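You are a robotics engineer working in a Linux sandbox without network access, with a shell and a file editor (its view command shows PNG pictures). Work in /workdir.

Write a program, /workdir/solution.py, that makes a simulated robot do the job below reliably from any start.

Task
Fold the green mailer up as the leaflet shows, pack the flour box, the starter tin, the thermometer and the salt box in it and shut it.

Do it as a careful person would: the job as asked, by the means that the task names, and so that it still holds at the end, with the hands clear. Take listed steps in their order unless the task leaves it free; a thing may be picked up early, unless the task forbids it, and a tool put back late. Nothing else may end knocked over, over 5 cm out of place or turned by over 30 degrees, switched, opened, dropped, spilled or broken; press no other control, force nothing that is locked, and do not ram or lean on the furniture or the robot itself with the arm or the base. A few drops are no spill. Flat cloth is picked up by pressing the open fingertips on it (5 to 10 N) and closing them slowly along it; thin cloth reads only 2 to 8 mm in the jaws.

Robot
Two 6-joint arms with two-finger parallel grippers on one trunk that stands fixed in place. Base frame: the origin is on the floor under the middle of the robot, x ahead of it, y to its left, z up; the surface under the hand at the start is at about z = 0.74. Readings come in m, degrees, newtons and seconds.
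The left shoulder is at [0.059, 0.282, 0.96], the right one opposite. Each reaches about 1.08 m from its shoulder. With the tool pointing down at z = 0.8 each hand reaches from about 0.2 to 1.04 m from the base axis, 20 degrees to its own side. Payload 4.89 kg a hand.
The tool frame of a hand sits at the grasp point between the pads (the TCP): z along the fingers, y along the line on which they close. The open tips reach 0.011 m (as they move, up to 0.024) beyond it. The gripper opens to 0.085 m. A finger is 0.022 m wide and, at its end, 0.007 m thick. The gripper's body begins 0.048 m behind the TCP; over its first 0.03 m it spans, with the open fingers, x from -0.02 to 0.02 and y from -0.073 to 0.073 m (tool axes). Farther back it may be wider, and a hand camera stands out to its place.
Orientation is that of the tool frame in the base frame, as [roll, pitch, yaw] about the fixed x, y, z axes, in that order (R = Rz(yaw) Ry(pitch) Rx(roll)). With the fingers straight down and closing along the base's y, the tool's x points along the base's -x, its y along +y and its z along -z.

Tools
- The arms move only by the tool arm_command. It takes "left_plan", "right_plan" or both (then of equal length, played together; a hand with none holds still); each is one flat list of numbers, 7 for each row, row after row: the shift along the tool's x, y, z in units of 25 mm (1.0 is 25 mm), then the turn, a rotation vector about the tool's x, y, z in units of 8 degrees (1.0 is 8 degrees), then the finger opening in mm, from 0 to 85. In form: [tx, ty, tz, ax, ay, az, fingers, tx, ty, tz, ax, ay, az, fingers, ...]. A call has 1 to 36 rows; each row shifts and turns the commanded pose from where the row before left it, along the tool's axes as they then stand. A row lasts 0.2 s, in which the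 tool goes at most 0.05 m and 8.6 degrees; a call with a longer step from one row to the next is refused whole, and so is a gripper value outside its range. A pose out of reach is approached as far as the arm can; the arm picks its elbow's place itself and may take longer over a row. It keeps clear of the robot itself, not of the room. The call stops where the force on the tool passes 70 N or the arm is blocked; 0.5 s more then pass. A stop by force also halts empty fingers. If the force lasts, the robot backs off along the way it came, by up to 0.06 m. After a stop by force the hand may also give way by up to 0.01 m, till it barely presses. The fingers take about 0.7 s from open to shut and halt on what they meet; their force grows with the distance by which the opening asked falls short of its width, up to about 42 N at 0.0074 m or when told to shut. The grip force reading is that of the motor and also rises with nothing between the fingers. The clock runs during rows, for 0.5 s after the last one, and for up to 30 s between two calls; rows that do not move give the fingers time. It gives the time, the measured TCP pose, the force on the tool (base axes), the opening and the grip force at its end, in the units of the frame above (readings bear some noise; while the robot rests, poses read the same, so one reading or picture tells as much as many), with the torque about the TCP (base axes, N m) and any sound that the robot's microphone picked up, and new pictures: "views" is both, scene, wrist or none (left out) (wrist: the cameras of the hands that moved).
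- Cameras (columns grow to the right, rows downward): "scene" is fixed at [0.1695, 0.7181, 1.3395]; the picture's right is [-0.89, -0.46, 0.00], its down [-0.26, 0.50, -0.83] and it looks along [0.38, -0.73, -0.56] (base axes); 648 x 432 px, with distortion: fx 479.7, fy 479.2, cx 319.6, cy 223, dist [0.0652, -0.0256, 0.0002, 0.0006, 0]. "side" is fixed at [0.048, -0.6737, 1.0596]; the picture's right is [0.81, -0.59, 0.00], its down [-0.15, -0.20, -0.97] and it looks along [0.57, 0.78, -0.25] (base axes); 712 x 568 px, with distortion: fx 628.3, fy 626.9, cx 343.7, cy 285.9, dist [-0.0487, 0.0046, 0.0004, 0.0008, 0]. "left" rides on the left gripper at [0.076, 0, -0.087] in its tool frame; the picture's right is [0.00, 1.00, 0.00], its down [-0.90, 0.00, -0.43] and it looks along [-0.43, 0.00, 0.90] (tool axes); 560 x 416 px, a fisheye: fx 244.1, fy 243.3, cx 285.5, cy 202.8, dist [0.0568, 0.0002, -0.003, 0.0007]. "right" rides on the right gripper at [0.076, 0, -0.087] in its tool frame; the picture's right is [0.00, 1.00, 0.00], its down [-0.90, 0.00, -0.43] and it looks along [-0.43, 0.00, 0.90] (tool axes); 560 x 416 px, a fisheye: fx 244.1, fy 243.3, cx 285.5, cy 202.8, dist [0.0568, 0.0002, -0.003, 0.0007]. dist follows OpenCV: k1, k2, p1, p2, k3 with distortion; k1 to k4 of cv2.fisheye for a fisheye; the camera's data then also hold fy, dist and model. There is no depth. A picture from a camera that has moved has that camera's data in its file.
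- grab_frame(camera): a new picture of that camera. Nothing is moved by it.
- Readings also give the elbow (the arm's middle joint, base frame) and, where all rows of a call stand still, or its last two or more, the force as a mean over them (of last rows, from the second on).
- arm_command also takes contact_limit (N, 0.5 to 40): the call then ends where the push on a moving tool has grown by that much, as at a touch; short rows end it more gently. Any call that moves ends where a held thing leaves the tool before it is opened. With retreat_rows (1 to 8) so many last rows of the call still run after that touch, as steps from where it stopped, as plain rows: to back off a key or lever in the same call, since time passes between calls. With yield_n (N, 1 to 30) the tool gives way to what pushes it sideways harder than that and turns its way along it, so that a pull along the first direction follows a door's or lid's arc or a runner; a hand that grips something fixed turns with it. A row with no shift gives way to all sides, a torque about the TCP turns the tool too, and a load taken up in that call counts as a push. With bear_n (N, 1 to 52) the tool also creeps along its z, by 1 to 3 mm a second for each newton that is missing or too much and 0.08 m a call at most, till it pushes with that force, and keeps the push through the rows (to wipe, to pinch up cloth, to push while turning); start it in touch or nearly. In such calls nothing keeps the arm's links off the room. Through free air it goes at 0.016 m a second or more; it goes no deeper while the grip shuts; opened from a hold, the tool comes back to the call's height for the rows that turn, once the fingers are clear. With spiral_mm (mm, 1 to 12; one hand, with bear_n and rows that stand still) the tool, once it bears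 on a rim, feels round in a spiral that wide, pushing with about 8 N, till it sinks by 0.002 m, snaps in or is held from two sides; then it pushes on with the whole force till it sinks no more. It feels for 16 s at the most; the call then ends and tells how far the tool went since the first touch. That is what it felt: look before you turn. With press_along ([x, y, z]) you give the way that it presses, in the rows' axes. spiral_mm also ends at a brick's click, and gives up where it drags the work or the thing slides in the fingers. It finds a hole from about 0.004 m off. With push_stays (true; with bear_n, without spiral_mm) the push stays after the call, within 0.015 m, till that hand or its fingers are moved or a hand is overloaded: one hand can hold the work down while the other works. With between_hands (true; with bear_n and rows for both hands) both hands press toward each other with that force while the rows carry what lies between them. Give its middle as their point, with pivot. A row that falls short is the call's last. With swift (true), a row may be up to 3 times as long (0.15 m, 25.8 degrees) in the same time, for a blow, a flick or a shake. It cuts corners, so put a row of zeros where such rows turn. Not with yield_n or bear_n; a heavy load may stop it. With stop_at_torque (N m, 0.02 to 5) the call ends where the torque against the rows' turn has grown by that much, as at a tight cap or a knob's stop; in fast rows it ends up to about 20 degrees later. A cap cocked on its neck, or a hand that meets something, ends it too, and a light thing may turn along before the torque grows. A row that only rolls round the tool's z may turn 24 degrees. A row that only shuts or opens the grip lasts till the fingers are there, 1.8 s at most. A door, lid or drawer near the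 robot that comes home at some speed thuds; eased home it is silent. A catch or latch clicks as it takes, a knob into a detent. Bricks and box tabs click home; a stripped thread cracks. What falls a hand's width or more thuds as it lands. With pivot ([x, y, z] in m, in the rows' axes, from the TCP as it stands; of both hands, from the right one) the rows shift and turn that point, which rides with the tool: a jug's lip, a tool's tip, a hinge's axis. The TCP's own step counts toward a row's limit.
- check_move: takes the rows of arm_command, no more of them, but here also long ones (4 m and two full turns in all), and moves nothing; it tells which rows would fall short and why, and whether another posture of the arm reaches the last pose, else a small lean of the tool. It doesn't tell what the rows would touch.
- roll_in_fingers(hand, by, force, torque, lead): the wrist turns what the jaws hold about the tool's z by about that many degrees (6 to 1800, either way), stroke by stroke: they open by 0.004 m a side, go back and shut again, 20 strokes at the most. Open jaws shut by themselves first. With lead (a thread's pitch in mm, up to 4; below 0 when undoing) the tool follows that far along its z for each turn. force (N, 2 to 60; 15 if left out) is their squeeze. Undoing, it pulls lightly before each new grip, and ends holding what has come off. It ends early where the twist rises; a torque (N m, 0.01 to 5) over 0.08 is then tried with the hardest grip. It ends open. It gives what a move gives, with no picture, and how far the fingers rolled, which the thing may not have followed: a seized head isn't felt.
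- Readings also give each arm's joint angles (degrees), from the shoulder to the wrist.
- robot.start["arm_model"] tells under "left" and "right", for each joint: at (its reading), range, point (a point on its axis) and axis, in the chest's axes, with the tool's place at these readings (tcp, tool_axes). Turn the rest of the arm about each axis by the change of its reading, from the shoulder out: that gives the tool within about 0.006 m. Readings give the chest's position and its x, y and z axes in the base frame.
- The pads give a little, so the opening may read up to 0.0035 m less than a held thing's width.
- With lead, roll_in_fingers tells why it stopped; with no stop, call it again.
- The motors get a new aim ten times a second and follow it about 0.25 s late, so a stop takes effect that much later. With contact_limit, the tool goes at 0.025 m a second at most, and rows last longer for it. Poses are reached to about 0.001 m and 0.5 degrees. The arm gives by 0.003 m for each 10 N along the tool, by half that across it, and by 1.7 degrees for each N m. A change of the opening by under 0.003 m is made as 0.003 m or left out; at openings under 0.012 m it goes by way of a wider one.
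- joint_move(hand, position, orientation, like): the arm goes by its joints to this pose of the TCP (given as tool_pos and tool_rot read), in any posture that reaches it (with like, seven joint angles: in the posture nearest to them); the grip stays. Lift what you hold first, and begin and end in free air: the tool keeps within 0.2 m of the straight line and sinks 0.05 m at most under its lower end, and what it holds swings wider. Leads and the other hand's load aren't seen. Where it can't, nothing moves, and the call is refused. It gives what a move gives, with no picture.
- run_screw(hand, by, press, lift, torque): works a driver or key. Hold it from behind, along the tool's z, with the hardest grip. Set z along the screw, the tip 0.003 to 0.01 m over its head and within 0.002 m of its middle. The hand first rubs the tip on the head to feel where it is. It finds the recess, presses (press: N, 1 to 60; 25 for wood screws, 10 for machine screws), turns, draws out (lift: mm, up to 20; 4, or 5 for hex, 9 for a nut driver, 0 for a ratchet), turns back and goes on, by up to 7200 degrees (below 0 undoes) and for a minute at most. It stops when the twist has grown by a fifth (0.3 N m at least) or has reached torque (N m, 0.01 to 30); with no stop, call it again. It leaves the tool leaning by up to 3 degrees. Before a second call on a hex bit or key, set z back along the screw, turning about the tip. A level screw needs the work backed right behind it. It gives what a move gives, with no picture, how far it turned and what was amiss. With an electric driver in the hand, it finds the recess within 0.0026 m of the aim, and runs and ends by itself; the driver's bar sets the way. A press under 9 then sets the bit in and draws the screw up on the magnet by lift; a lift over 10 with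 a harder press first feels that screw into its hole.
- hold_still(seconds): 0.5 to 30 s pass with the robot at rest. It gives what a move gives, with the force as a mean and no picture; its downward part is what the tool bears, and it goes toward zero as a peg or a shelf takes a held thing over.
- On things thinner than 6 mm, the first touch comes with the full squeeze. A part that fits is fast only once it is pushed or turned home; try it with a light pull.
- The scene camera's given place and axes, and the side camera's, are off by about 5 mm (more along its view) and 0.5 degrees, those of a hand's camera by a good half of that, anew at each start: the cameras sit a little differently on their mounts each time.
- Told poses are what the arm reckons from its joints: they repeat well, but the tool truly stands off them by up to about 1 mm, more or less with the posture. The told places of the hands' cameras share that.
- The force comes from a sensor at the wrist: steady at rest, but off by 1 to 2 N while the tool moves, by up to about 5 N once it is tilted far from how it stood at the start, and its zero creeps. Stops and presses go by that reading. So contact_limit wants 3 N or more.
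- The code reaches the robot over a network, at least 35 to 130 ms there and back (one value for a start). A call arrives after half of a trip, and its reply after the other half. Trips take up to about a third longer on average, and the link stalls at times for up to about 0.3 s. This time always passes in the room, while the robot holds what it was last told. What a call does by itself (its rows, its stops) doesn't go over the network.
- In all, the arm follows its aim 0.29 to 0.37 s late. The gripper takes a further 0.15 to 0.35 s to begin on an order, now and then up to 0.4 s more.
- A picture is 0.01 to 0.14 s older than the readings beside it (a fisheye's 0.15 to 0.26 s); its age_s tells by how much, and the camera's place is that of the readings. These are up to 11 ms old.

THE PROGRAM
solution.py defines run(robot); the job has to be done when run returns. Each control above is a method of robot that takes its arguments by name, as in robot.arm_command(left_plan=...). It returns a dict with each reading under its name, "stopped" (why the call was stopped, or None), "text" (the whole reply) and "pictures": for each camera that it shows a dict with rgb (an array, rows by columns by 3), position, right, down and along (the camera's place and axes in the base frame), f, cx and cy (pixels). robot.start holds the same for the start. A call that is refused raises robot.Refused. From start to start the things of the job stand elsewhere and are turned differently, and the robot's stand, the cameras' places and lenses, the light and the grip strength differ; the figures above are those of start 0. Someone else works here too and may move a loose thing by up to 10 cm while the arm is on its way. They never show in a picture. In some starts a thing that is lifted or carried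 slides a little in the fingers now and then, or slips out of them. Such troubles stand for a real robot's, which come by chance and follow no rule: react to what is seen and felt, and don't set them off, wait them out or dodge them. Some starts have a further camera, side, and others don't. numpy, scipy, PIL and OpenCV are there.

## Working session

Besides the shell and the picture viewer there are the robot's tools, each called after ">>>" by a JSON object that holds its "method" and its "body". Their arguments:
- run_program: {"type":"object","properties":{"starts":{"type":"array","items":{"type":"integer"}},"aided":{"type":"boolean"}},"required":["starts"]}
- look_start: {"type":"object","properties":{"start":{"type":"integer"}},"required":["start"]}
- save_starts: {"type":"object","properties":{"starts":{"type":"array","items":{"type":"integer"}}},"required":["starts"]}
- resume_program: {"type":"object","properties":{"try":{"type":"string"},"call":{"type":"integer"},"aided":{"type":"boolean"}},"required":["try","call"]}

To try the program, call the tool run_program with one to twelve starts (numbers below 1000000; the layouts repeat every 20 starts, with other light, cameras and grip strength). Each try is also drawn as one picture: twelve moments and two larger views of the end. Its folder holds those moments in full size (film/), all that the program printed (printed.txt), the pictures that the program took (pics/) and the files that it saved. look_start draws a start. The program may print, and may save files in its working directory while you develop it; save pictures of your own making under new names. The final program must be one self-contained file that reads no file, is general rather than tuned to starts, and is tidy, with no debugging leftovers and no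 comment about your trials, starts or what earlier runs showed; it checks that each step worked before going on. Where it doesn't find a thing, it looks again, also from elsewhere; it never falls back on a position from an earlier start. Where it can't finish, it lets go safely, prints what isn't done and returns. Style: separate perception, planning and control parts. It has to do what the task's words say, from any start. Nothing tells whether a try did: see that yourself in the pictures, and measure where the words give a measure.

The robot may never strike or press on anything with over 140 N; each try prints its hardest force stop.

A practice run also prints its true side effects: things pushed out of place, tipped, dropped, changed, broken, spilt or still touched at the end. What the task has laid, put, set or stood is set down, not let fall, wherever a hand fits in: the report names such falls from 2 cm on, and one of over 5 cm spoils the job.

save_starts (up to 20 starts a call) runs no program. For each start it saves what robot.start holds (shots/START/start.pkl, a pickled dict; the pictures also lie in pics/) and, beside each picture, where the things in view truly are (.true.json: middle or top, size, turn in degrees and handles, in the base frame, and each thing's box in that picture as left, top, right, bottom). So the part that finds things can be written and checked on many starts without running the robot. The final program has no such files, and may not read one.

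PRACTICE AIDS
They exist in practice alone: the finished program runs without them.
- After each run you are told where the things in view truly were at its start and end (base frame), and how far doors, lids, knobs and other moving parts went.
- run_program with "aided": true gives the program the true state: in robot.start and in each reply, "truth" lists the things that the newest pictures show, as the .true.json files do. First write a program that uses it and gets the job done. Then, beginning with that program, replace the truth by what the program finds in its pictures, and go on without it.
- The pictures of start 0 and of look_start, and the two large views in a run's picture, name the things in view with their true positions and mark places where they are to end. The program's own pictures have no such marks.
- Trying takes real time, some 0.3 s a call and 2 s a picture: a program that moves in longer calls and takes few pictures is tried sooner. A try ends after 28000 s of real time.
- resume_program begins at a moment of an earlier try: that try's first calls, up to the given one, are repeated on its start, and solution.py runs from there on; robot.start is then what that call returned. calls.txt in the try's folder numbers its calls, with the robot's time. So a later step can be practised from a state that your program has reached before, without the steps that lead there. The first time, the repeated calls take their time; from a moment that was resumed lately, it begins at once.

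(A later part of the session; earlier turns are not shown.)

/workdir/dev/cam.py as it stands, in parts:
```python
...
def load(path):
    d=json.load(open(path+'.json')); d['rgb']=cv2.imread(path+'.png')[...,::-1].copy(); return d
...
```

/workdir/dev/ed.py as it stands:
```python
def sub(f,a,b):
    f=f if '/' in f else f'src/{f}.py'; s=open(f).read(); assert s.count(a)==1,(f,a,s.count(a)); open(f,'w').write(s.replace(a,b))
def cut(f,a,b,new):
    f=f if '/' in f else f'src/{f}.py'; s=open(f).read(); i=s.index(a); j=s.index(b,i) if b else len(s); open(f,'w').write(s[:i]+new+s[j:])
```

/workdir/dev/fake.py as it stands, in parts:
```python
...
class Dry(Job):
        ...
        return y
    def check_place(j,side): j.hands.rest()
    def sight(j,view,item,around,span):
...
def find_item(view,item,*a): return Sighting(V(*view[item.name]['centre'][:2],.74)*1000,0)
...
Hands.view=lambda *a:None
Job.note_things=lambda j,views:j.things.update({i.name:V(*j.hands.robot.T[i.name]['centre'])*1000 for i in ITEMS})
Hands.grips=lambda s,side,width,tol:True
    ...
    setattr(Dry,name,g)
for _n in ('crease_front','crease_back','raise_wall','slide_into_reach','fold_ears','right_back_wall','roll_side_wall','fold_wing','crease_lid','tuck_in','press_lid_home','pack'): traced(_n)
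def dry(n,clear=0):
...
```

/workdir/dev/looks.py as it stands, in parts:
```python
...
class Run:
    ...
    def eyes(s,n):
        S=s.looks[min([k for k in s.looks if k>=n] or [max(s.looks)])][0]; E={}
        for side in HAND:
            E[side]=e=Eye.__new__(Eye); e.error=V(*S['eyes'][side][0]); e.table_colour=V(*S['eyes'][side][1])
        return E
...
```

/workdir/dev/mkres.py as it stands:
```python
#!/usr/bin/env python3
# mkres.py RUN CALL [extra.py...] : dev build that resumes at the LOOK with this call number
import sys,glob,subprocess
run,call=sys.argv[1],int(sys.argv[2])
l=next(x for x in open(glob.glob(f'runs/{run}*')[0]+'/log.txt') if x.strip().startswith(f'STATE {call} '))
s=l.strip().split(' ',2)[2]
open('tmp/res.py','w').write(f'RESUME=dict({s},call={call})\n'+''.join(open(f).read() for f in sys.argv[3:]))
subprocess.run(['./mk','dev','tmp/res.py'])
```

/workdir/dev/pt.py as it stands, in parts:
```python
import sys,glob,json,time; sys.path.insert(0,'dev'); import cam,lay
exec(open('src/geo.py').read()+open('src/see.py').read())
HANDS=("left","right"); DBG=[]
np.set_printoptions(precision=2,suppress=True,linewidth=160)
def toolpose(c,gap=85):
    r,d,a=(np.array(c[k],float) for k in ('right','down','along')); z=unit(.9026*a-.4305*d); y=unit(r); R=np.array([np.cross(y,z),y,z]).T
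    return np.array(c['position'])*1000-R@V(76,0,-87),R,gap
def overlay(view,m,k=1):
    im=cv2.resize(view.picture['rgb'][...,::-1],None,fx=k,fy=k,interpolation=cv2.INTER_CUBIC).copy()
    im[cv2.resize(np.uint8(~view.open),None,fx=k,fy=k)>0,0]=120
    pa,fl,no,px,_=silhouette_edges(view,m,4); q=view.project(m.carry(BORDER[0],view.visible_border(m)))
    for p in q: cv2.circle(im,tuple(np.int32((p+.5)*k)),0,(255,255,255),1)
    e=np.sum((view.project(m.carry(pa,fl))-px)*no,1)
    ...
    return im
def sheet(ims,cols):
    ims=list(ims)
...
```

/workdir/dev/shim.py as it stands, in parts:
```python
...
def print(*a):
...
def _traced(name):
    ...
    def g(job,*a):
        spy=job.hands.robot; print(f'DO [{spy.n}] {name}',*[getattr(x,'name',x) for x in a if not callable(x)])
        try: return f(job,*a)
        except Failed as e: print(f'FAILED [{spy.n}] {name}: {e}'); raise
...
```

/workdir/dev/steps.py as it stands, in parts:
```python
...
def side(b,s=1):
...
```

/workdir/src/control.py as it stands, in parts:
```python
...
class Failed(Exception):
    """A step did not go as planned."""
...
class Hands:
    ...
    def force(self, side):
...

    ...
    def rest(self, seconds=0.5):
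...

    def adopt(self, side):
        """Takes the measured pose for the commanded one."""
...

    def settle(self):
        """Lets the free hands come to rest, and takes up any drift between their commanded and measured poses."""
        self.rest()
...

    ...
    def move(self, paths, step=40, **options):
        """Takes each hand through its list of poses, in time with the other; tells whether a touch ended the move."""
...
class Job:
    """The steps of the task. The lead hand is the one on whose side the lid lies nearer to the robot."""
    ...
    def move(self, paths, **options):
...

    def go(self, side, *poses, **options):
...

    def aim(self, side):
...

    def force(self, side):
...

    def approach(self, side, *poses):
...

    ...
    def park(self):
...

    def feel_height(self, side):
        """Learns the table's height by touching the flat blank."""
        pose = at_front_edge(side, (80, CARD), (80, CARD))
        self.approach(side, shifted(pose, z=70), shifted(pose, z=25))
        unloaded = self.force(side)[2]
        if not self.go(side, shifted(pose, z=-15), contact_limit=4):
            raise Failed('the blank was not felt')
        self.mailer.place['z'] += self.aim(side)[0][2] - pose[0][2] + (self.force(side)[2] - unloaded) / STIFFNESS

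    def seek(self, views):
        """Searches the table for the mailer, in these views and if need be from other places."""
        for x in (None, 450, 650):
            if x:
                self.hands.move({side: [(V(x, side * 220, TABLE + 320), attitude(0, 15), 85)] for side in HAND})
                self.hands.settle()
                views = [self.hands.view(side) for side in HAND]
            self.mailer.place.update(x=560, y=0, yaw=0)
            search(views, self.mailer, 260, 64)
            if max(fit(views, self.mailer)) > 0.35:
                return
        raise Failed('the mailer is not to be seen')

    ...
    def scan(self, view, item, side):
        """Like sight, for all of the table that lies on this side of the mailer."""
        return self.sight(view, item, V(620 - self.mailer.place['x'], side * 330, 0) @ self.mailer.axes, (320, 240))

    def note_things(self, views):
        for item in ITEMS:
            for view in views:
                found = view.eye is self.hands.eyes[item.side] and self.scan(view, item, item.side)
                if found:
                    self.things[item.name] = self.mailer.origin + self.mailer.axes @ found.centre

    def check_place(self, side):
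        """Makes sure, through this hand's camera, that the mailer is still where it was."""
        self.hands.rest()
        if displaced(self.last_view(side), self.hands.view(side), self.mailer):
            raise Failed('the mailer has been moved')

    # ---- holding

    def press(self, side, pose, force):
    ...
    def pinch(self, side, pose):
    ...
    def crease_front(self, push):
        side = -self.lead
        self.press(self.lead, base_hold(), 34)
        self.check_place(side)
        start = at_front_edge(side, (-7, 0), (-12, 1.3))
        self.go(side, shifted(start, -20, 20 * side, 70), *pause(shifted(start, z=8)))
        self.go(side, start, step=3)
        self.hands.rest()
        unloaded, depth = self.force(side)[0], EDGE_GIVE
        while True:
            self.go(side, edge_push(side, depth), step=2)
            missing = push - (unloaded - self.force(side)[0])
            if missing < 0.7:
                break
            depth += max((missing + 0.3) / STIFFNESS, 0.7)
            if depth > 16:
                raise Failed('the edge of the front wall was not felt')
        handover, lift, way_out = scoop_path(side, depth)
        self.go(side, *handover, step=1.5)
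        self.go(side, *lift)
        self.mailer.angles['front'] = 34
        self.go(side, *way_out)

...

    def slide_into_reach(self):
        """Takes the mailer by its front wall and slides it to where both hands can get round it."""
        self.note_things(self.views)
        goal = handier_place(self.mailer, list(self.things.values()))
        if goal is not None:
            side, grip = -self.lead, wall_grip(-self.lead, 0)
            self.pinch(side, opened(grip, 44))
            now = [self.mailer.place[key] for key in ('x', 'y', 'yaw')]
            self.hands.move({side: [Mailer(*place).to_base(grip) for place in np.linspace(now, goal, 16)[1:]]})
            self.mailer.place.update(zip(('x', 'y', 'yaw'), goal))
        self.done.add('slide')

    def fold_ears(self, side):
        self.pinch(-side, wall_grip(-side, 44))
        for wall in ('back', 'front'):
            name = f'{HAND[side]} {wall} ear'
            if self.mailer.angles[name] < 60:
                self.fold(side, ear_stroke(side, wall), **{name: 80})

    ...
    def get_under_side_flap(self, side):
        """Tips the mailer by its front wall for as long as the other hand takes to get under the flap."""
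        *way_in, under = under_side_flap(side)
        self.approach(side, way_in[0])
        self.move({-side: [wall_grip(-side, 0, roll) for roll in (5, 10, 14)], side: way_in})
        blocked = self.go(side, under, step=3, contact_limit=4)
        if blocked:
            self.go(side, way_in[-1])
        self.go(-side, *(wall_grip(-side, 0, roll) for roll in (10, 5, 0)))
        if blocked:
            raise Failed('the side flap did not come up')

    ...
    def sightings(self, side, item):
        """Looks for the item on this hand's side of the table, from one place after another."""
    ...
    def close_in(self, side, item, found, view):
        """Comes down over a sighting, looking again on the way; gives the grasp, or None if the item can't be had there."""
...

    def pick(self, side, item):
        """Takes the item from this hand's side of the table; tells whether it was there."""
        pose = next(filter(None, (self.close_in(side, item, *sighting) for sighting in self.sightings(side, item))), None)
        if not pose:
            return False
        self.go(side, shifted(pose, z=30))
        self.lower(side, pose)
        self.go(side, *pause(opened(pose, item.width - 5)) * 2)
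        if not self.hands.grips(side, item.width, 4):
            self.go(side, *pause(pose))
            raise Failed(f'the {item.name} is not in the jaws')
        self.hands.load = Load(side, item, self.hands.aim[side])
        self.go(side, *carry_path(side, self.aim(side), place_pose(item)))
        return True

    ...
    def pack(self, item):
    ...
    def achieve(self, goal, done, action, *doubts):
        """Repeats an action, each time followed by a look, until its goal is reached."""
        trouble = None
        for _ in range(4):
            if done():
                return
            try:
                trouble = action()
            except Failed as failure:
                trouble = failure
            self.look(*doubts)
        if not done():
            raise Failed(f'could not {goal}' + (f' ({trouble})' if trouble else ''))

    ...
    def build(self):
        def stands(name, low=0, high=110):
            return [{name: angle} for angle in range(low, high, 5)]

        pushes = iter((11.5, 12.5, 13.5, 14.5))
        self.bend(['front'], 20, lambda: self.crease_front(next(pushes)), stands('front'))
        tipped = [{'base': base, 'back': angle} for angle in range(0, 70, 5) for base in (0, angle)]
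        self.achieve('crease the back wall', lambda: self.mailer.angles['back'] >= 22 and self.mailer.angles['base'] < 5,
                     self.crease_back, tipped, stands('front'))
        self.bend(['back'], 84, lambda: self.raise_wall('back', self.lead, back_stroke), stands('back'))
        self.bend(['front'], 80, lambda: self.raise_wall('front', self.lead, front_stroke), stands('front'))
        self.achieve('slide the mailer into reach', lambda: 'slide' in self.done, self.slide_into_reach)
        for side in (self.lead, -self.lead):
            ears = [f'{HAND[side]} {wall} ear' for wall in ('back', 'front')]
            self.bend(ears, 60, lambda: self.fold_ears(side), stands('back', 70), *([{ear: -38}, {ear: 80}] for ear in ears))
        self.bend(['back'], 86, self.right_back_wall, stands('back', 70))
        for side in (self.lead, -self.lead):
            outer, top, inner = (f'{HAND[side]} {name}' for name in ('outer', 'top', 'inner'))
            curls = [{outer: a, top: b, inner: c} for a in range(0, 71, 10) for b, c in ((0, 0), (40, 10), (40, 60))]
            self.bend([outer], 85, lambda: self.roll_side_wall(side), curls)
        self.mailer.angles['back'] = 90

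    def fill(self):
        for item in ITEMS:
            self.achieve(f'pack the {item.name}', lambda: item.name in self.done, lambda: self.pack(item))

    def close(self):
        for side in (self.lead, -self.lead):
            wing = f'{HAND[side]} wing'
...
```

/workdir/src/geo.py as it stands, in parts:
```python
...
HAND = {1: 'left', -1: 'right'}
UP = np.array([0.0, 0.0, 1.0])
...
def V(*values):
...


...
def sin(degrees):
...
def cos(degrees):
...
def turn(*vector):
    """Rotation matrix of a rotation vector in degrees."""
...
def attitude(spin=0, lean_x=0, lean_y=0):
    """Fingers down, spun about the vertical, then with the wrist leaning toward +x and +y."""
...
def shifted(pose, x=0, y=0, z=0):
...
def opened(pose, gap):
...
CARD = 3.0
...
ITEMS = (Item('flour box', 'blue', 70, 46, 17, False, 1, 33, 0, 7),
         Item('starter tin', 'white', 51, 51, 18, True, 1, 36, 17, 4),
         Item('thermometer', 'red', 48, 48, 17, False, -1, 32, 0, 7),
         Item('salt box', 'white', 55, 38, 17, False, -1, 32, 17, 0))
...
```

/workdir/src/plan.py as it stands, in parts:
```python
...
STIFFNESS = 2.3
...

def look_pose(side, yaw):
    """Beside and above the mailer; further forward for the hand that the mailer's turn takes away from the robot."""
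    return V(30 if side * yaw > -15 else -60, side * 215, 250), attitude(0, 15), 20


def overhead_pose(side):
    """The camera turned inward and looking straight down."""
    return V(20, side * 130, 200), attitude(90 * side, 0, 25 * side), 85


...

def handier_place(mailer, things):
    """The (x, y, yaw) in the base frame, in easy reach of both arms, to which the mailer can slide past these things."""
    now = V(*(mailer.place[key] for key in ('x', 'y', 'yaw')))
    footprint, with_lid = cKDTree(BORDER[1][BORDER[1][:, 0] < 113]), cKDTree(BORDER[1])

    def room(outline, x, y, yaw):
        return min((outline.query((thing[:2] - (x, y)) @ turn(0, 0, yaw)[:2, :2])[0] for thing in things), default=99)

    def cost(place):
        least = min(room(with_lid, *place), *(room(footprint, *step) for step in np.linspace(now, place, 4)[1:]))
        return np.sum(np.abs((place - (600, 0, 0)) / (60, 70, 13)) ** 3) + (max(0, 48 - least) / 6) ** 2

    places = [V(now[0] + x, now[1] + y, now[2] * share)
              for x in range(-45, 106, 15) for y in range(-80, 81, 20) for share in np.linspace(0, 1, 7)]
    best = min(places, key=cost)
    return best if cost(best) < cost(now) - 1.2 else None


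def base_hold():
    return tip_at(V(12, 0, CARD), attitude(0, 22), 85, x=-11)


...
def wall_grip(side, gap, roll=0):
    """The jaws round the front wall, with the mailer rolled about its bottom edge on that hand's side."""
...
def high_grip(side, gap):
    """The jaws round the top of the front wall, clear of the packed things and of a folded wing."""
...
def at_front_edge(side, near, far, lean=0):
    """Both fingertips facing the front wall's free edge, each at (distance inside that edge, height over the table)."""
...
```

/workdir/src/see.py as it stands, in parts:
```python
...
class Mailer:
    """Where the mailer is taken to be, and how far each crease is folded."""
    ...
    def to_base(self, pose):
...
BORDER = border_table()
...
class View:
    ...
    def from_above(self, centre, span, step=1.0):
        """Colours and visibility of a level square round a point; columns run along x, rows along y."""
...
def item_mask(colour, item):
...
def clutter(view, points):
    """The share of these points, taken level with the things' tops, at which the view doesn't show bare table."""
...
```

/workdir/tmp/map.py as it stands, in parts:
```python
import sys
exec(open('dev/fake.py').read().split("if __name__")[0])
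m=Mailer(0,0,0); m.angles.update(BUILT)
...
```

```bash
cd /workdir && python3 - <<'EOF'
exec(open('dev/ed.py').read())
cut('plan',"def look_pose(","def overhead_pose",'''def look_pose(side, yaw, lean=15):
    """Beside and above the mailer; further forward for the hand that the mailer's turn takes away from the robot."""
    return V(30 if side * yaw > -15 else -60, side * 215, 250), attitude(0, lean), 20


''')
cut('plan',"def handier_place(","def base_hold",'''def crowding(spot):
    """By how much a thing at this spot is too near the built mailer and its standing lid for a hand to take it."""
    return np.interp(spot[0], [-140, 20, 90, 170], [150, 215, 215, 150]) - abs(spot[1])


def handier_place(mailer, things, wanted=()):
    """The (x, y, yaw) in the base frame, in easy reach of both arms, to which the mailer can slide past these things.

    It leaves room there for the folding, or for a hand to take the wanted things. None if it lies well enough.
    """
    now = V(*(mailer.place[key] for key in ('x', 'y', 'yaw')))
    flat_parts = BORDER[1][BORDER[0] == 0] if wanted else BORDER[1]
    footprint, working_room = cKDTree(flat_parts[flat_parts[:, 0] < 113]), cKDTree(flat_parts)

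    def spots(points, x, y, yaw):
        return (np.reshape(points, (-1, 3))[:, :2] - (x, y)) @ turn(0, 0, yaw)[:2, :2]

    def cost(place):
        passed = np.vstack([spots(things, *step) for step in np.linspace(now, place, 5)[1:]])
        least = min([48, *footprint.query(passed)[0], *working_room.query(spots(things, *place))[0]])
        crowded = sum(max(0, crowding(spot) + 20) for spot in spots(wanted, *place))
        return np.sum(np.abs((place - (600, 0, 0)) / (60, 70, 13)) ** 3) + ((48 - least) / 6) ** 2 + (crowded / 3) ** 2

    places = [V(now[0] + x, now[1] + y, now[2] * share)
              for x in range(-45, 106, 15) for y in range(-180, 181, 20) for share in np.linspace(0, 1, 7)]
    best = min(places, key=cost)
    return best if cost(best) < cost(now) - 1.2 else None


''')
cut('control',"    def feel_height(","    def seek(",'''    def feel_height(self, side):
        """Learns the table's height by touching the flat blank."""
        pose = at_front_edge(side, (80, CARD), (80, CARD))
        self.approach(side, shifted(pose, z=70), shifted(pose, z=25))
        self.hands.rest()
        unloaded = self.force(side)[2]
        if not self.go(side, shifted(pose, z=-15), contact_limit=4):
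            raise Failed('the blank was not felt')
        self.hands.rest()
        self.hands.adopt(side)
        self.mailer.place['z'] += self.aim(side)[0][2] - pose[0][2] + (self.force(side)[2] - unloaded) / STIFFNESS

''')
sub('control',"""            if depth > 16:
                raise Failed""","""            if depth > 16:
                self.mailer.place['z'] -= 0.5
                raise Failed""")
sub('control',"side * 330, 0) @ self.mailer.axes, (320, 240))","side * 270, 0) @ self.mailer.axes, (320, 300))")
cut('control',"    def note_things(","    def check_place(",'''    def note_things(self, views):
        """Notes where in the base frame these views show the things that are still to be packed."""
        for item in ITEMS:
            for view in views:
                found = item.name not in self.done and view.eye is self.hands.eyes[item.side] and self.scan(view, item, item.side)
                if found:
                    self.things[item.name] = self.mailer.origin + self.mailer.axes @ found.centre

    def survey(self):
        """Notes the things' places, with a further look at the part of the table that the fingers usually hide."""
        self.move({side: [look_pose(side, self.mailer.place['yaw'], -15)] for side in HAND})
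        self.hands.settle()
        self.note_things([self.hands.view(side) for side in HAND] + self.views)

''')
cut('control',"    def slide_into_reach(","    def fold_ears(",'''    def slide(self, side, grip, *wanted):
        """Takes the mailer by its front wall and slides it to a handier place, if there is one; the other hand goes along."""
        goal = handier_place(self.mailer, list(self.things.values()), wanted)
        if goal is not None:
            self.park()
            self.pinch(side, grip)
            now = [self.mailer.place[key] for key in ('x', 'y', 'yaw')]
            self.hands.move({hand: [Mailer(*place).to_base(pose) for place in np.linspace(now, goal, 16)[1:]]
                             for hand, pose in ((side, opened(grip, 0)), (-side, self.aim(-side)))})
            self.mailer.place.update(zip(('x', 'y', 'yaw'), goal))

    def slide_into_reach(self):
        self.survey()
        self.slide(-self.lead, wall_grip(-self.lead, 44))
        self.done.add('slide')

''')
sub('control',"""        self.go(-side, *(wall_grip(-side, 0, roll) for roll in (10, 5, 0)))
        if blocked:""","""        self.go(-side, *(wall_grip(-side, 0, roll) for roll in (10, 5, 0)))
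        if blocked or self.force(-side)[2] > 12:""")
sub('control','''        pose = next(filter(None, (self.close_in(side, item, *sighting) for sighting in self.sightings(side, item))), None)
        if not pose:
            return False
''','''        for found, view in self.sightings(side, item):
            if crowding(found.centre) > 0:
                self.make_room(side, item, found)
                raise Failed(f'the {item.name} stands too close to the mailer')
            pose = self.close_in(side, item, found, view)
            if pose:
                break
        else:
            return False
        self.things.pop(item.name, None)
''')
sub('control','''    def pick(self, side, item):''','''    def make_room(self, side, item, found):
        """Lets the other hand slide the mailer away from an item on this hand's side."""
        self.note_things(self.views)
        self.things[item.name] = self.mailer.origin + self.mailer.axes @ found.centre
        self.slide(-side, high_grip(-side, 26), self.things[item.name])

    def pick(self, side, item):''')
sub('control',"""        trouble = None
        for _ in range(4):""","""        trouble = None
        for _ in range(5):""")
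sub('control',"pushes = iter((11.5, 12.5, 13.5, 14.5))","pushes = iter((11.5, 12.5, 13.5, 14.5, 15.5))")
sub('control','''lambda: self.pack(item))
''','''lambda: self.pack(item))
        self.achieve('slide the mailer back into reach', lambda: handier_place(self.mailer, []) is None,
                     lambda: self.slide(-self.lead, high_grip(-self.lead, 26)))
''')
s=open('dev/fake.py').read()
s=s.replace("Job.note_things=lambda j,views:j.things.update({i.name:V(*j.hands.robot.T[i.name]['centre'])*1000 for i in ITEMS})","Job.note_things=lambda j,views:j.things.update({i.name:V(*j.hands.robot.T[i.name]['centre'])*1000 for i in ITEMS if i.name not in j.done})\n_slide=Job.slide\ndef slide(j,*a):\n    p=V(*j.mailer.place.values()); _slide(j,*a); print('  slide',p,V(*j.mailer.place.values()))\nJob.slide=slide")
open('dev/fake.py','w').write(s)
EOF
./dry
```

```text
  slide [557. -39. 740. -22.] [617.   1. 740.  -0.]
0 [0.557, -0.039] -22.0 (617,1,-0)
  slide [541. -31. 740.  35.] [556. -11. 740.   6.]
1 [0.541, -0.031] 35.0 (556,-11,6)
     pack flour box clear 77 way [-115.  -14.] at [ 86. 245.   0.]
  slide [611. -46. 740.  23.] [596.  -6. 740.   0.]
2 [0.611, -0.046] 23.0 (596,-6,0)
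  slide [565.  69. 740. -14.] [595.  29. 740.  -0.]
3 [0.565, 0.069] -14.0 (595,29,-0)
  slide [588.  10. 740.  18.] [603.  10. 740.   0.]
4 [0.588, 0.01] 18.0 (603,10,0)
  slide [ 472. -103.  740.  -30.] [577. -83. 740.  -0.]
  slide [577. -83. 740.  -0.] [607.  -3. 740.  -0.]
5 [0.472, -0.103] -30.0 (607,-3,-0)
  slide [443.  16. 740.   4.] [548.  36. 740.   4.]
  slide [548.  36. 740.   4.] [563.  76. 740.   0.]
FAILED pack the salt box stands too close to the mailer
  slide [563.  76. 740.   0.] [593.  -4. 740.   0.]
6 [0.443, 0.016] 4.0 (593,-4,0)
     raise_wall front 1 l body 22 0 [-135.   82.  130.]
     fold_ears l body 24 0 [-120.  166.   63.]
  slide [630. -59. 740.  33.] [675.   1. 740.   6.]
  slide [675.   1. 740.   6.] [630.   1. 740.   0.]
FAILED pack the flour box stands too close to the mailer
7 [0.63, -0.059] 33.0 (630,1,0)
     pack flour box clear 30 way [-25. -14.] at [121. 211.   0.]
  slide [596.  70. 740.  -4.] [596.  70. 740.  -4.]
8 [0.596, 0.07] -4.0 (596,70,-4)
  slide [635.  44. 740. -17.] [605.   4. 740.  -3.]
9 [0.635, 0.044] -17.0 (605,4,-3)
  slide [537. -67. 740.  -8.] [597.  -7. 740.  -0.]
10 [0.537, -0.067] -8.0 (597,-7,-0)
  slide [540.   8. 740.  19.] [600.   8. 740.   0.]
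11 [0.54, 0.008] 19.0 (600,8,0)
  slide [458.   7. 740.  -4.] [563.  27. 740.  -0.]
  slide [563.  27. 740.  -0.] [578. -13. 740.  -0.]
FAILED pack the flour box stands too close to the mailer
  slide [578. -13. 740.  -0.] [563.  47. 740.  -0.]
FAILED pack the salt box stands too close to the mailer
12 [0.458, 0.007] -4.0 (563,47,-0)
     pack flour box clear 29 way [  8. -14.] at [103. 224.   0.]
  slide [477.  23. 740.  -1.] [582.   3. 740.  -0.]
13 [0.477, 0.023] -1.0 (582,3,-0)
     pack starter tin l body 8 0 [-208.  279.   26.]
     pack salt box clear 247 way [-14.   0.] at [-205. -374.    0.]
  slide [577.  71. 740. -10.] [577.  11. 740.  -0.]
  slide [577.  11. 740.  -0.] [562.  31. 740.  -0.]
FAILED pack the salt box stands too close to the mailer
14 [0.577, 0.071] -10.0 (562,31,-0)
  slide [578.  39. 740. -29.] [593.  39. 740.  -0.]
15 [0.578, 0.039] -29.0 (593,39,-0)
  slide [692.  -7. 740. -31.] [662. -47. 740. -10.]
  slide [662. -47. 740. -10.] [617.  -7. 740.  -0.]
16 [0.692, -0.007] -31.0 (617,-7,-0)
  slide [584. -83. 740.  34.] [584.  17. 740.   0.]
17 [0.584, -0.083] 34.0 (584,17,0)
  slide [577. -27. 740.  42.] [607.  -7. 740.   0.]
18 [0.577, -0.027] 42.0 (607,-7,0)
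  slide [503. 104. 740. -12.] [593.  84. 740.  -0.]
  slide [593.  84. 740.  -0.] [593.   4. 740.  -0.]
19 [0.503, 0.104] -12.0 (593,4,-0)
```

```bash
cd /workdir && python3 - <<'EOF'
exec(open('dev/ed.py').read())
sub('plan',"np.linspace(now, place, 5)[1:]","np.linspace(now, place, 4)[1:]")
s=open('dev/shim.py').read()
s=s.replace("'slide_into_reach',","'slide_into_reach','slide',")
s=s.replace("for x in a if not callable(x)])","for x in a if not callable(x) and not isinstance(x,np.ndarray) and type(x) is not tuple])")
open('dev/shim.py','w').write(s)
EOF
python3 dev/fake.py 18 7 12 | cut -c1-150 | grep "slide\|^[0-9]\|pack"; ./aa 30 | grep -v "crease_front\|slide \[" | grep -B1 "^   "; python3 dev/mkres.py 056_start112 281
```

```text
  slide [630. -59. 740.  33.] [585. -19. 740.   0.]
7 [0.63, -0.059] 33.0 (585,-19,0) t=642 calls=287
     slide_into_reach r front 6 call 75 row 1 [-54. -64.  80.] by [-41. -64.  60.]
     pack flour box l base -1 call 181 row 2 [-5. 30. 11.] by [-11.  54.   2.]
     pack starter tin l left inner 2 call 198 row 2 [-5. 35. 26.] by [-24.  85.  62.]
     pack starter tin l base -1 call 198 row 2 [-5. 35. 26.] by [-11.   6.   1.]
     pack thermometer r base -1 call 214 row 2 [ -5. -29.  11.] by [-10. -54.   2.]
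     pack salt box r right top 5 call 231 row 2 [ -6. -32.  26.] by [-26. -81.  63.]
     pack salt box r base -1 call 231 row 2 [ -6. -32.  26.] by [-11. -10.   1.]
  slide [458.   7. 740.  -4.] [563.  27. 740.  -0.]
  slide [563.  27. 740.  -0.] [578. -13. 740.  -0.]
FAILED pack the flour box stands too close to the mailer
  slide [578. -13. 740.  -0.] [563.  47. 740.  -0.]
FAILED pack the salt box stands too close to the mailer
12 [0.458, 0.007] -4.0 (563,47,-0) t=681 calls=309
     slide_into_reach l front 6 call 75 row 1 [-54.  64.  80.] by [-41.  64.  60.]
     pack flour box r front 6 call 173 row 2 [-54. -31.  68.] by [-41. -41.  60.]
     pack flour box clear 29 way [  8. -14.] at [103. 224.   0.]
     pack flour box l base -1 call 192 row 2 [-5. 30. 11.] by [-11.  54.   2.]
     pack starter tin l left inner 2 call 209 row 2 [-5. 35. 26.] by [-24.  85.  62.]
     pack starter tin l base -1 call 209 row 2 [-5. 35. 26.] by [-11.   6.   1.]
     pack thermometer r base -1 call 225 row 2 [ -5. -29.  11.] by [-10. -54.   2.]
     pack salt box l front 6 call 234 row 2 [-54.  31.  68.] by [-41.  41.  60.]
     pack salt box r right top 5 call 253 row 2 [ -6. -32.  26.] by [-26. -81.  63.]
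     pack salt box r base -1 call 253 row 2 [ -6. -32.  26.] by [-11. -50.   1.]
```

>>> {"method": "resume_program", "body": {"try": "056_start112", "call": 281, "aided": true}}

```text
start 112: the program ran to its end; ended at 876 s after 133 calls; force stops 0; side effects: none; picture: runs/057_start112/film.png
truly, at the start (base frame, m): green mailer middle [0.458, 0.007, 0.741], turned -94.0 degrees; flour box middle [0.681, 0.211, 0.748], turned -172.0 degrees; green mailer inside top [0.462, 0.006, 0.743], turned -94.0 degrees; starter tin middle [0.499, 0.291, 0.749], turned 22.0 degrees; thermometer middle [0.447, -0.337, 0.748], turned -156.0 degrees; salt box middle [0.708, -0.146, 0.748], turned -160.0 degrees; green mailer left inner wall middle [0.472, 0.193, 0.741], turned to 0.0 degrees (shut 90.0, open 0.0); green mailer left wall top middle [0.469, 0.161, 0.741], turned to 0.0 degrees (shut 90.0, open 0.0); green mailer left back ear middle [0.548, 0.114, 0.741], turned to 0.0 degrees (shut 90.0, open 0.0); green mailer left outer wall middle [0.467, 0.129, 0.741], turned to -0.0 degrees (shut 90.0, open 0.0); green mailer left lid wing middle [0.63, 0.097, 0.741], turned to 0.0 degrees (shut 90.0, open 0.0); green mailer left front ear middle [0.385, 0.126, 0.741], turned to -0.0 degrees (shut 90.0, open 0.0); green mailer right back ear middle [0.531, -0.113, 0.741], turned to 0.0 degrees (shut 90.0, open 0.0); green mailer back wall middle [0.541, 0.001, 0.741], turned to -0.0 degrees (shut 90.0, open 0.0); post cap middle [0.417, 0.454, 0.746], turned -90.0 degrees; green mailer right lid wing middle [0.615, -0.108, 0.741], turned to 0.0 degrees (shut 90.0, open 0.0)
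truly, at the end (base frame, m): green mailer middle [0.592, 0.007, 0.741], turned -90.0 degrees; flour box middle [0.594, 0.041, 0.751], turned 180.0 degrees; green mailer inside top [0.596, 0.007, 0.743], turned -90.0 degrees; starter tin middle [0.594, 0.045, 0.769], turned 25.0 degrees; thermometer middle [0.594, -0.024, 0.751], turned -180.0 degrees; salt box middle [0.592, -0.024, 0.768], turned 180.0 degrees; green mailer right wall top middle [0.592, -0.083, 0.8], turned to 89.5 degrees (shut 90.0, open 0.0); green mailer left wall top middle [0.592, 0.098, 0.799], turned to 92.6 degrees (shut 90.0, open 0.0); green mailer right outer wall middle [0.592, -0.086, 0.771], turned to 89.5 degrees (shut 90.0, open 0.0); green mailer left outer wall middle [0.592, 0.101, 0.771], turned to 89.5 degrees (shut 90.0, open 0.0); green mailer right back ear middle [0.622, -0.083, 0.769], turned to 89.5 degrees (shut 90.0, open 0.0); green mailer right lid wing middle [0.593, -0.07, 0.777], turned to 101.5 degrees (shut 90.0, open 0.0); green mailer left back ear middle [0.622, 0.098, 0.769], turned to 89.5 degrees (shut 90.0, open 0.0); green mailer right inner wall middle [0.592, -0.079, 0.771], turned to 89.8 degrees (shut 90.0, open 0.0); green mailer left lid wing middle [0.593, 0.085, 0.777], turned to 100.9 degrees (shut 90.0, open 0.0); green mailer left inner wall middle [0.592, 0.094, 0.771], turned to 86.7 degrees (shut 90.0, open 0.0)
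truly, parts that move: green mailer left inner wall turns from 90 (shut) to 0 (open) degrees: 0 at the start, 0 to 110.8 on the way, 86.7 at the end; green mailer left wall top turns from 90 (shut) to 0 (open) degrees: 0 at the start, -0.9 to 99 on the way, 92.6 at the end; green mailer left back ear turns from 90 (shut) to 0 (open) degrees: 0 at the start, -75.2 to 154.4 on the way, 89.5 at the end; green mailer left outer wall turns from 90 (shut) to 0 (open) degrees: -0 at the start, -0.2 to 90.2 on the way, 89.5 at the end; green mailer left lid wing turns from 90 (shut) to 0 (open) degrees: 0 at the start, 0 to 168.2 on the way, 100.9 at the end; green mailer left front ear turns from 90 (shut) to 0 (open) degrees: -0 at the start, -70.7 to 146.1 on the way, 89.5 at the end; green mailer right back ear turns from 90 (shut) to 0 (open) degrees: 0 at the start, -75.2 to 148.5 on the way, 89.5 at the end; green mailer back wall turns from 90 (shut) to 0 (open) degrees: -0 at the start, -0 to 161.4 on the way, 90.2 at the end
FAILED [299] pack: the salt box stands too close to the mailer
The mailer is folded, packed and shut.
```

```bash
cd /workdir && ./lg 057_start112 281 345 | cut -c1-140
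```

```text
[282] r [  29.9 -215.8  250.4] F[ 0.4 -0.8 -1. ] g19.9
LOOK [285] t589 q [0.9] at 564.3 27.6 -1.6 err [-0.7 -0.4] 0.3 | F=94 B=90 lfe=90 lbe=90/90 lo=90/90 lt=90/93 li=90 rfe=90 rbe=90/90 ro=90/9
DO [285] pack salt box
sight salt box span (320, 300): None true (array([141.1, -83.6,   7.5]), -163, 0)
[286] r [  49.8 -290.2  260.6] F[ 0.3 -0.8 -1. ] g85.1
sight salt box span (320, 300): None true (array([141.1, -83.6,   7.5]), -163, 0)
[289] r [  50.1 -370.2  260.9] F[ 0.8 -0.7 -0.7] g85.1
sight salt box span (320, 300): (array([139.8, -84.5]), 16) true (array([141.1, -83.6,   7.5]), -163, 0)
sight salt box span (320, 300): None true (array([141.1, -83.6,   7.5]), -163, 0)
DO [291] slide 1
[292] r [  29.7 -215.   250.7] F[ 1.  -0.9 -0.5] g19.9
[294] l [-55.   40.6 111.5] F[0.5 1.  0.4] g25.6
[295] l [-54.6  31.5  67.7] F[-0.9  0.2 -0.9] g25.6
[296] l [-54.7  31.5  67.7] F[-1.3 -0.3  1.3] g2.9
[299] l [-102.3  107.7   67.9] F[ 1.  -1.5  2. ] g2.9 r [ -11.7 -135.6  249.8] F[ 0.8 -1.1 -0.9] g19.9
FAILED [299] pack: the salt box stands too close to the mailer
[300] l [-54.6  30.9  67.2] F[ 0.3  0.  -0.7] g26.0
[301] l [-54.9  44.5 130.5] F[ 0.2 -0.2 -1.2] g26.0
[302] l [ 29.3 215.  250. ] F[-0.3  0.1 -0.1] g19.9
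LOOK [305] t623 q [0.86] at 518.9 106.7 -0.2 err [ 0.7 -0.3] -0.1 | F=92/90 B=90/89 lfe=90/90 lbe=90/90 lo=90/90 lt=90/93 li=90/86 rfe=90/90
DO [305] pack salt box
sight salt box span (320, 300): None true (array([ 184.8, -165.9,    7.5]), -165, 0)
[306] r [  50.1 -290.3  261.1] F[ 0.7 -0.2 -0.6] g84.7
sight salt box span (320, 300): (array([ 185.9, -171.6]), 15) true (array([ 184.8, -165.9,    7.5]), -165, 0)
check: every row is in reach
[310] r [ 179.9 -172.3  139.5] F[0.2 0.1 0.5] g60.0
sight salt box span 25: (array([ 184.4, -167.2]), 16) true (array([ 184.8, -165.9,    7.5]), -165, 0)
check: every row is in reach
[314] r [ 178.7 -168.5   84.7] F[0.2 0.2 0.9] g60.0
sight salt box span 8: (array([ 184.9, -166.8]), 15) true (array([ 184.8, -165.9,    7.5]), -165, 0)
[317] r [ 179.3 -167.5   59.5] F[-0.1 -0.2  0.5] g60.0
[318] r [ 179.5 -167.4   29.3] F[0.3 0.3 0.8] g60.0
[319] r [ 179.5 -167.5   29.3] F[0.3 0.4 0.8] g38.0
[320] r [ -10.5 -199.5   66.9] F[ 0.3 -0.2 -0.4] g38.0
[321] r [ -10.3 -199.5   67. ] F[ 0.4 -0.4 -0.1] g38.0
[324] r [ -6.3 -31.4  79.5] F[ 0.6 -0.1  0.2] g38.0
[325]  stopped in row 2 (right hand): the force on the tool changed by as muc
[325] r [ -5.4 -31.2  49.1] F[0.3 0.4 1.4] g38.0
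[326] r [ -5.4 -31.2  49.1] F[0.2 0.2 0.4] g43.1
[327] r [ -5.7 -31.7 139.4] F[0.4 0.1 0. ] g43.1
[328] r [  29.5 -215.4  250.5] F[ 0.6 -0.7 -0.8] g19.9
LOOK [331] t656 q [0.86] at 518.0 106.7 -0.2 err [-0.3 -0.3] -0.0 | F=92 B=90 lfe=90 lbe=90/90 lo=90/90 lt=90/93 li=90 rfe=90 rbe=90/90 ro=9
DO [331] slide 1
[332] r [  30.3 -215.2  250.4] F[ 0.6 -0.9 -1.2] g19.9
[334] l [-54.6  40.5 111.7] F[-0.4  1.1 -0.5] g26.0
[335] l [-54.5  31.3  67.7] F[-0.3  0.7  0. ] g26.0
[336] l [-54.5  31.3  67.8] F[-0.2  1.1  0.2] g2.9
[339] l [ 20.1 -67.6  67.8] F[-1.3  2.7  4.3] g2.9 r [ 105.9 -314.7  250.2] F[ 0.4 -0.6 -0.9] g19.9
[340] l [-55.1  32.2  67.8] F[-0.4  0.5 -0.8] g26.0
[341] l [-54.6  44.4 129.6] F[-0.2  0.6 -0.9] g26.0
[342] l [ 29.8 215.3 250.3] F[-1.   0.5 -0.6] g19.9
LOOK [345] t683 q [0.88] at 591.1 8.0 -0.1 err [ 0.1 -0. ] -0.1 | F=93/90 B=90/89 lfe=90/90 lbe=90/90 lo=90/90 lt=90/93 li=90/87 rfe=90/90 r
DO [345] fold_wing -1
```

```bash
cd /workdir && ls dev; cat dev/looks.py | head -40; ls runs/057_start112/pics | grep right.png | head -12; python3 -c "
import json,glob
f=sorted(glob.glob('runs/057_start112/pics/*right.json'))[2]; print(json.load(open(f)))"
```

```text
armarm.py
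body.py
body2.py
bundle.py
cam.py
clr.py
core.py
ed.py
fake.py
feas.py
folded.py
geo.py
items.py
items2.py
kin.py
lay.py
looks.py
m.py
mkres.py
outline.py
p_edge.py
peek.py
probe.py
pt.py
sheet.py
shim.py
shut.py
steps.py
tucksim.py
variants.py
x1.py
x2.py
exec(open('dev/pt.py').read())
SHORT={'front':'F','back':'B','lid':'L','tuck':'T',**{f'{h} {n}':h[0]+t for h in HAND.values() for n,t in (('front ear','fe'),('back ear','be'),('outer','o'),('top','t'),('inner','i'),('wing','w'))}}
LONG={v:k for k,v in SHORT.items()}
def picture(f):
    c=json.load(open(f[:-4]+'.json')); c['rgb']=cv2.imread(f)[...,::-1].copy(); return c
class Run:
    def __init__(s,name):
        s.dir=sorted(glob.glob(f'runs/{name}*'))[0]
        F=sorted((f for f in glob.glob(s.dir+'/pics/*.png') if not f.split('/')[-1].startswith('000')),key=lambda f:int(f.split('/')[-1].split('_')[0]))
        G=[int(l.split()[0]) for l in open(s.dir+'/calls.txt') if 'grab_frame' in l]
        assert len(F)==len(G),(len(F),len(G)); s.pic=dict(zip(G,F)); s.looks={}
        L=open(s.dir+'/log.txt').read().split('\n')
        for l,st in zip(L,L[1:]):
            if l.startswith('LOOK'):
                n=int(l.split('[')[1].split(']')[0]); S=eval(st.split(None,2)[2]); m=Mailer(0,0,0); m.place.update(S['place']); m.angles.update(S['angles'])
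                t=copy.deepcopy(m); e=re.search(r'err \[(.*?)\] (\S+)',l)
                if e:
                    d=m.axes@V(*map(float,e[1].split()),0); t.place['x']-=d[0]; t.place['y']-=d[1]; t.place['yaw']-=float(e[2])
                    for k,v in re.findall(r'(\w+)=-?\d+/(-?\d+)',l): t.angles[LONG[k]]=float(v)
                s.looks[n]=(S,m,t)
    def eyes(s,n):
        S=s.looks[min([k for k in s.looks if k>=n] or [max(s.looks)])][0]; E={}
        for side in HAND:
            E[side]=e=Eye.__new__(Eye); e.error=V(*S['eyes'][side][0]); e.table_colour=V(*S['eyes'][side][1])
        return E
    def views(s,n,E=None):
        E=E or s.eyes(n); P={1:picture(s.pic[n-1]),-1:picture(s.pic[n])}
        return [View(P[k],E[k],toolpose(P[k],20),toolpose(P[-k],20)) for k in HAND]
    def view(s,n,gap=20,E=None):
        E=E or s.eyes(n); P=picture(s.pic[n]); k=1 if 'left' in s.pic[n] else -1
        return View(P,E[k],toolpose(P,gap),(V(0,0,3000),np.eye(3),20))
def err(m,t): return np.r_[((m.origin-t.origin)@t.axes)[:2],m.place['yaw']-t.place['yaw']]
325_right.png
330_right.png
333_right.png
336_right.png
343_right.png
351_right.png
354_right.png
358_right.png
362_right.png
378_right.png
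385_right.png
392_right.png
{'position': [0.564, -0.2641, 1.1092], 'right': [0.0263, 0.9996, 0.0048], 'down': [0.995, -0.0266, 0.0961], 'along': [0.0962, 0.0022, -0.9954], 'f': 244.1, 'cx': 285.5, 'cy': 202.8, 'fy': 243.3, 'dist': [0.0568, 0.0002, -0.003, 0.0007], 'model': 'fisheye', 'age_s': 0.174}
```

```bash
cd /workdir && cat dev/pt.py; cat > tmp/w.py <<'EOF'
exec(open('dev/looks.py').read())
r=Run('056_start112'); item=ITEMS[3]; truth=V(703,-60,740)
T=[]
for n in [n for n in r.pic if 281<=n<=297 and 'right' in r.pic[n]]:
    v=r.view(n,20 if n==281 else 85)
    c,seen=v.from_above(truth+UP*17,100); mk=item_mask(c,item)
    im=np.uint8(np.clip(c*V(*v.eye.table_colour),0,255))[...,::-1]
    f=find_item(v,item,truth+UP*17,100)
    ring=truth+UP*17+[(item.length/2+25)*V(cos(a),sin(a),0) for a in range(0,360,10)]
    print(n,f,clutter(v,ring))
    T.append(np.vstack([im,cv2.cvtColor(np.uint8(mk&seen)*200+np.uint8(seen)*40,cv2.COLOR_GRAY2BGR)]))
cv2.imwrite('tmp/a.png',np.hstack(T))
EOF
python3 tmp/w.py
```

```text
import sys,glob,json,time; sys.path.insert(0,'dev'); import cam,lay
exec(open('src/geo.py').read()+open('src/see.py').read())
HANDS=("left","right"); DBG=[]
np.set_printoptions(precision=2,suppress=True,linewidth=160)
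def toolpose(c,gap=85):
    r,d,a=(np.array(c[k],float) for k in ('right','down','along')); z=unit(.9026*a-.4305*d); y=unit(r); R=np.array([np.cross(y,z),y,z]).T
    return np.array(c['position'])*1000-R@V(76,0,-87),R,gap
def overlay(view,m,k=1):
    im=cv2.resize(view.picture['rgb'][...,::-1],None,fx=k,fy=k,interpolation=cv2.INTER_CUBIC).copy()
    im[cv2.resize(np.uint8(~view.open),None,fx=k,fy=k)>0,0]=120
    pa,fl,no,px,_=silhouette_edges(view,m,4); q=view.project(m.carry(BORDER[0],view.visible_border(m)))
    for p in q: cv2.circle(im,tuple(np.int32((p+.5)*k)),0,(255,255,255),1)
    e=np.sum((view.project(m.carry(pa,fl))-px)*no,1)
    for p,x in zip(px,e): cv2.circle(im,tuple(np.int32((p+.5)*k)),1,(0,255,255) if abs(x)<.7 else (0,0,255) if x>0 else (255,0,255),-1)
    return im
def sheet(ims,cols):
    ims=list(ims)
    while len(ims)%cols: ims.append(ims[0]*0)
    cv2.imwrite('tmp/a.png',np.vstack([np.hstack(ims[i:i+cols]) for i in range(0,len(ims),cols)]))
281 None 0.5
284 None 0.16666666666666666
287 Sighting(centre=array([702.19, -60.16, 740.  ]), yaw=15.94539737701416) 0.0
290 None 0.7777777777777778
293 Sighting(centre=array([702.27, -59.86, 740.  ]), yaw=15.708637237548828) 0.0
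296 Sighting(centre=array([702.65, -60.02, 740.  ]), yaw=15.461216926574707) 0.0
```

View /workdir/tmp/a.png

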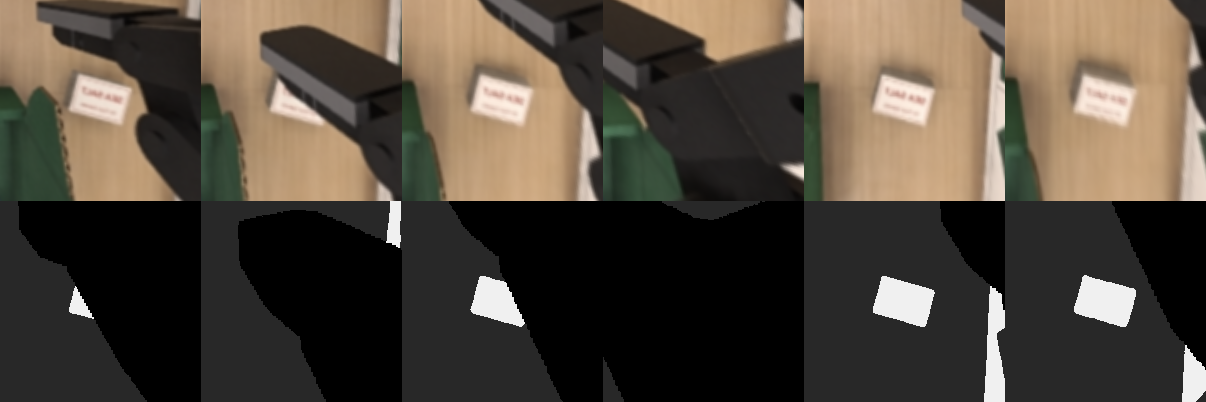

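```bash
cd /workdir && ./mk dev && cp -r src old/src_058
```

```text
(no output)
```

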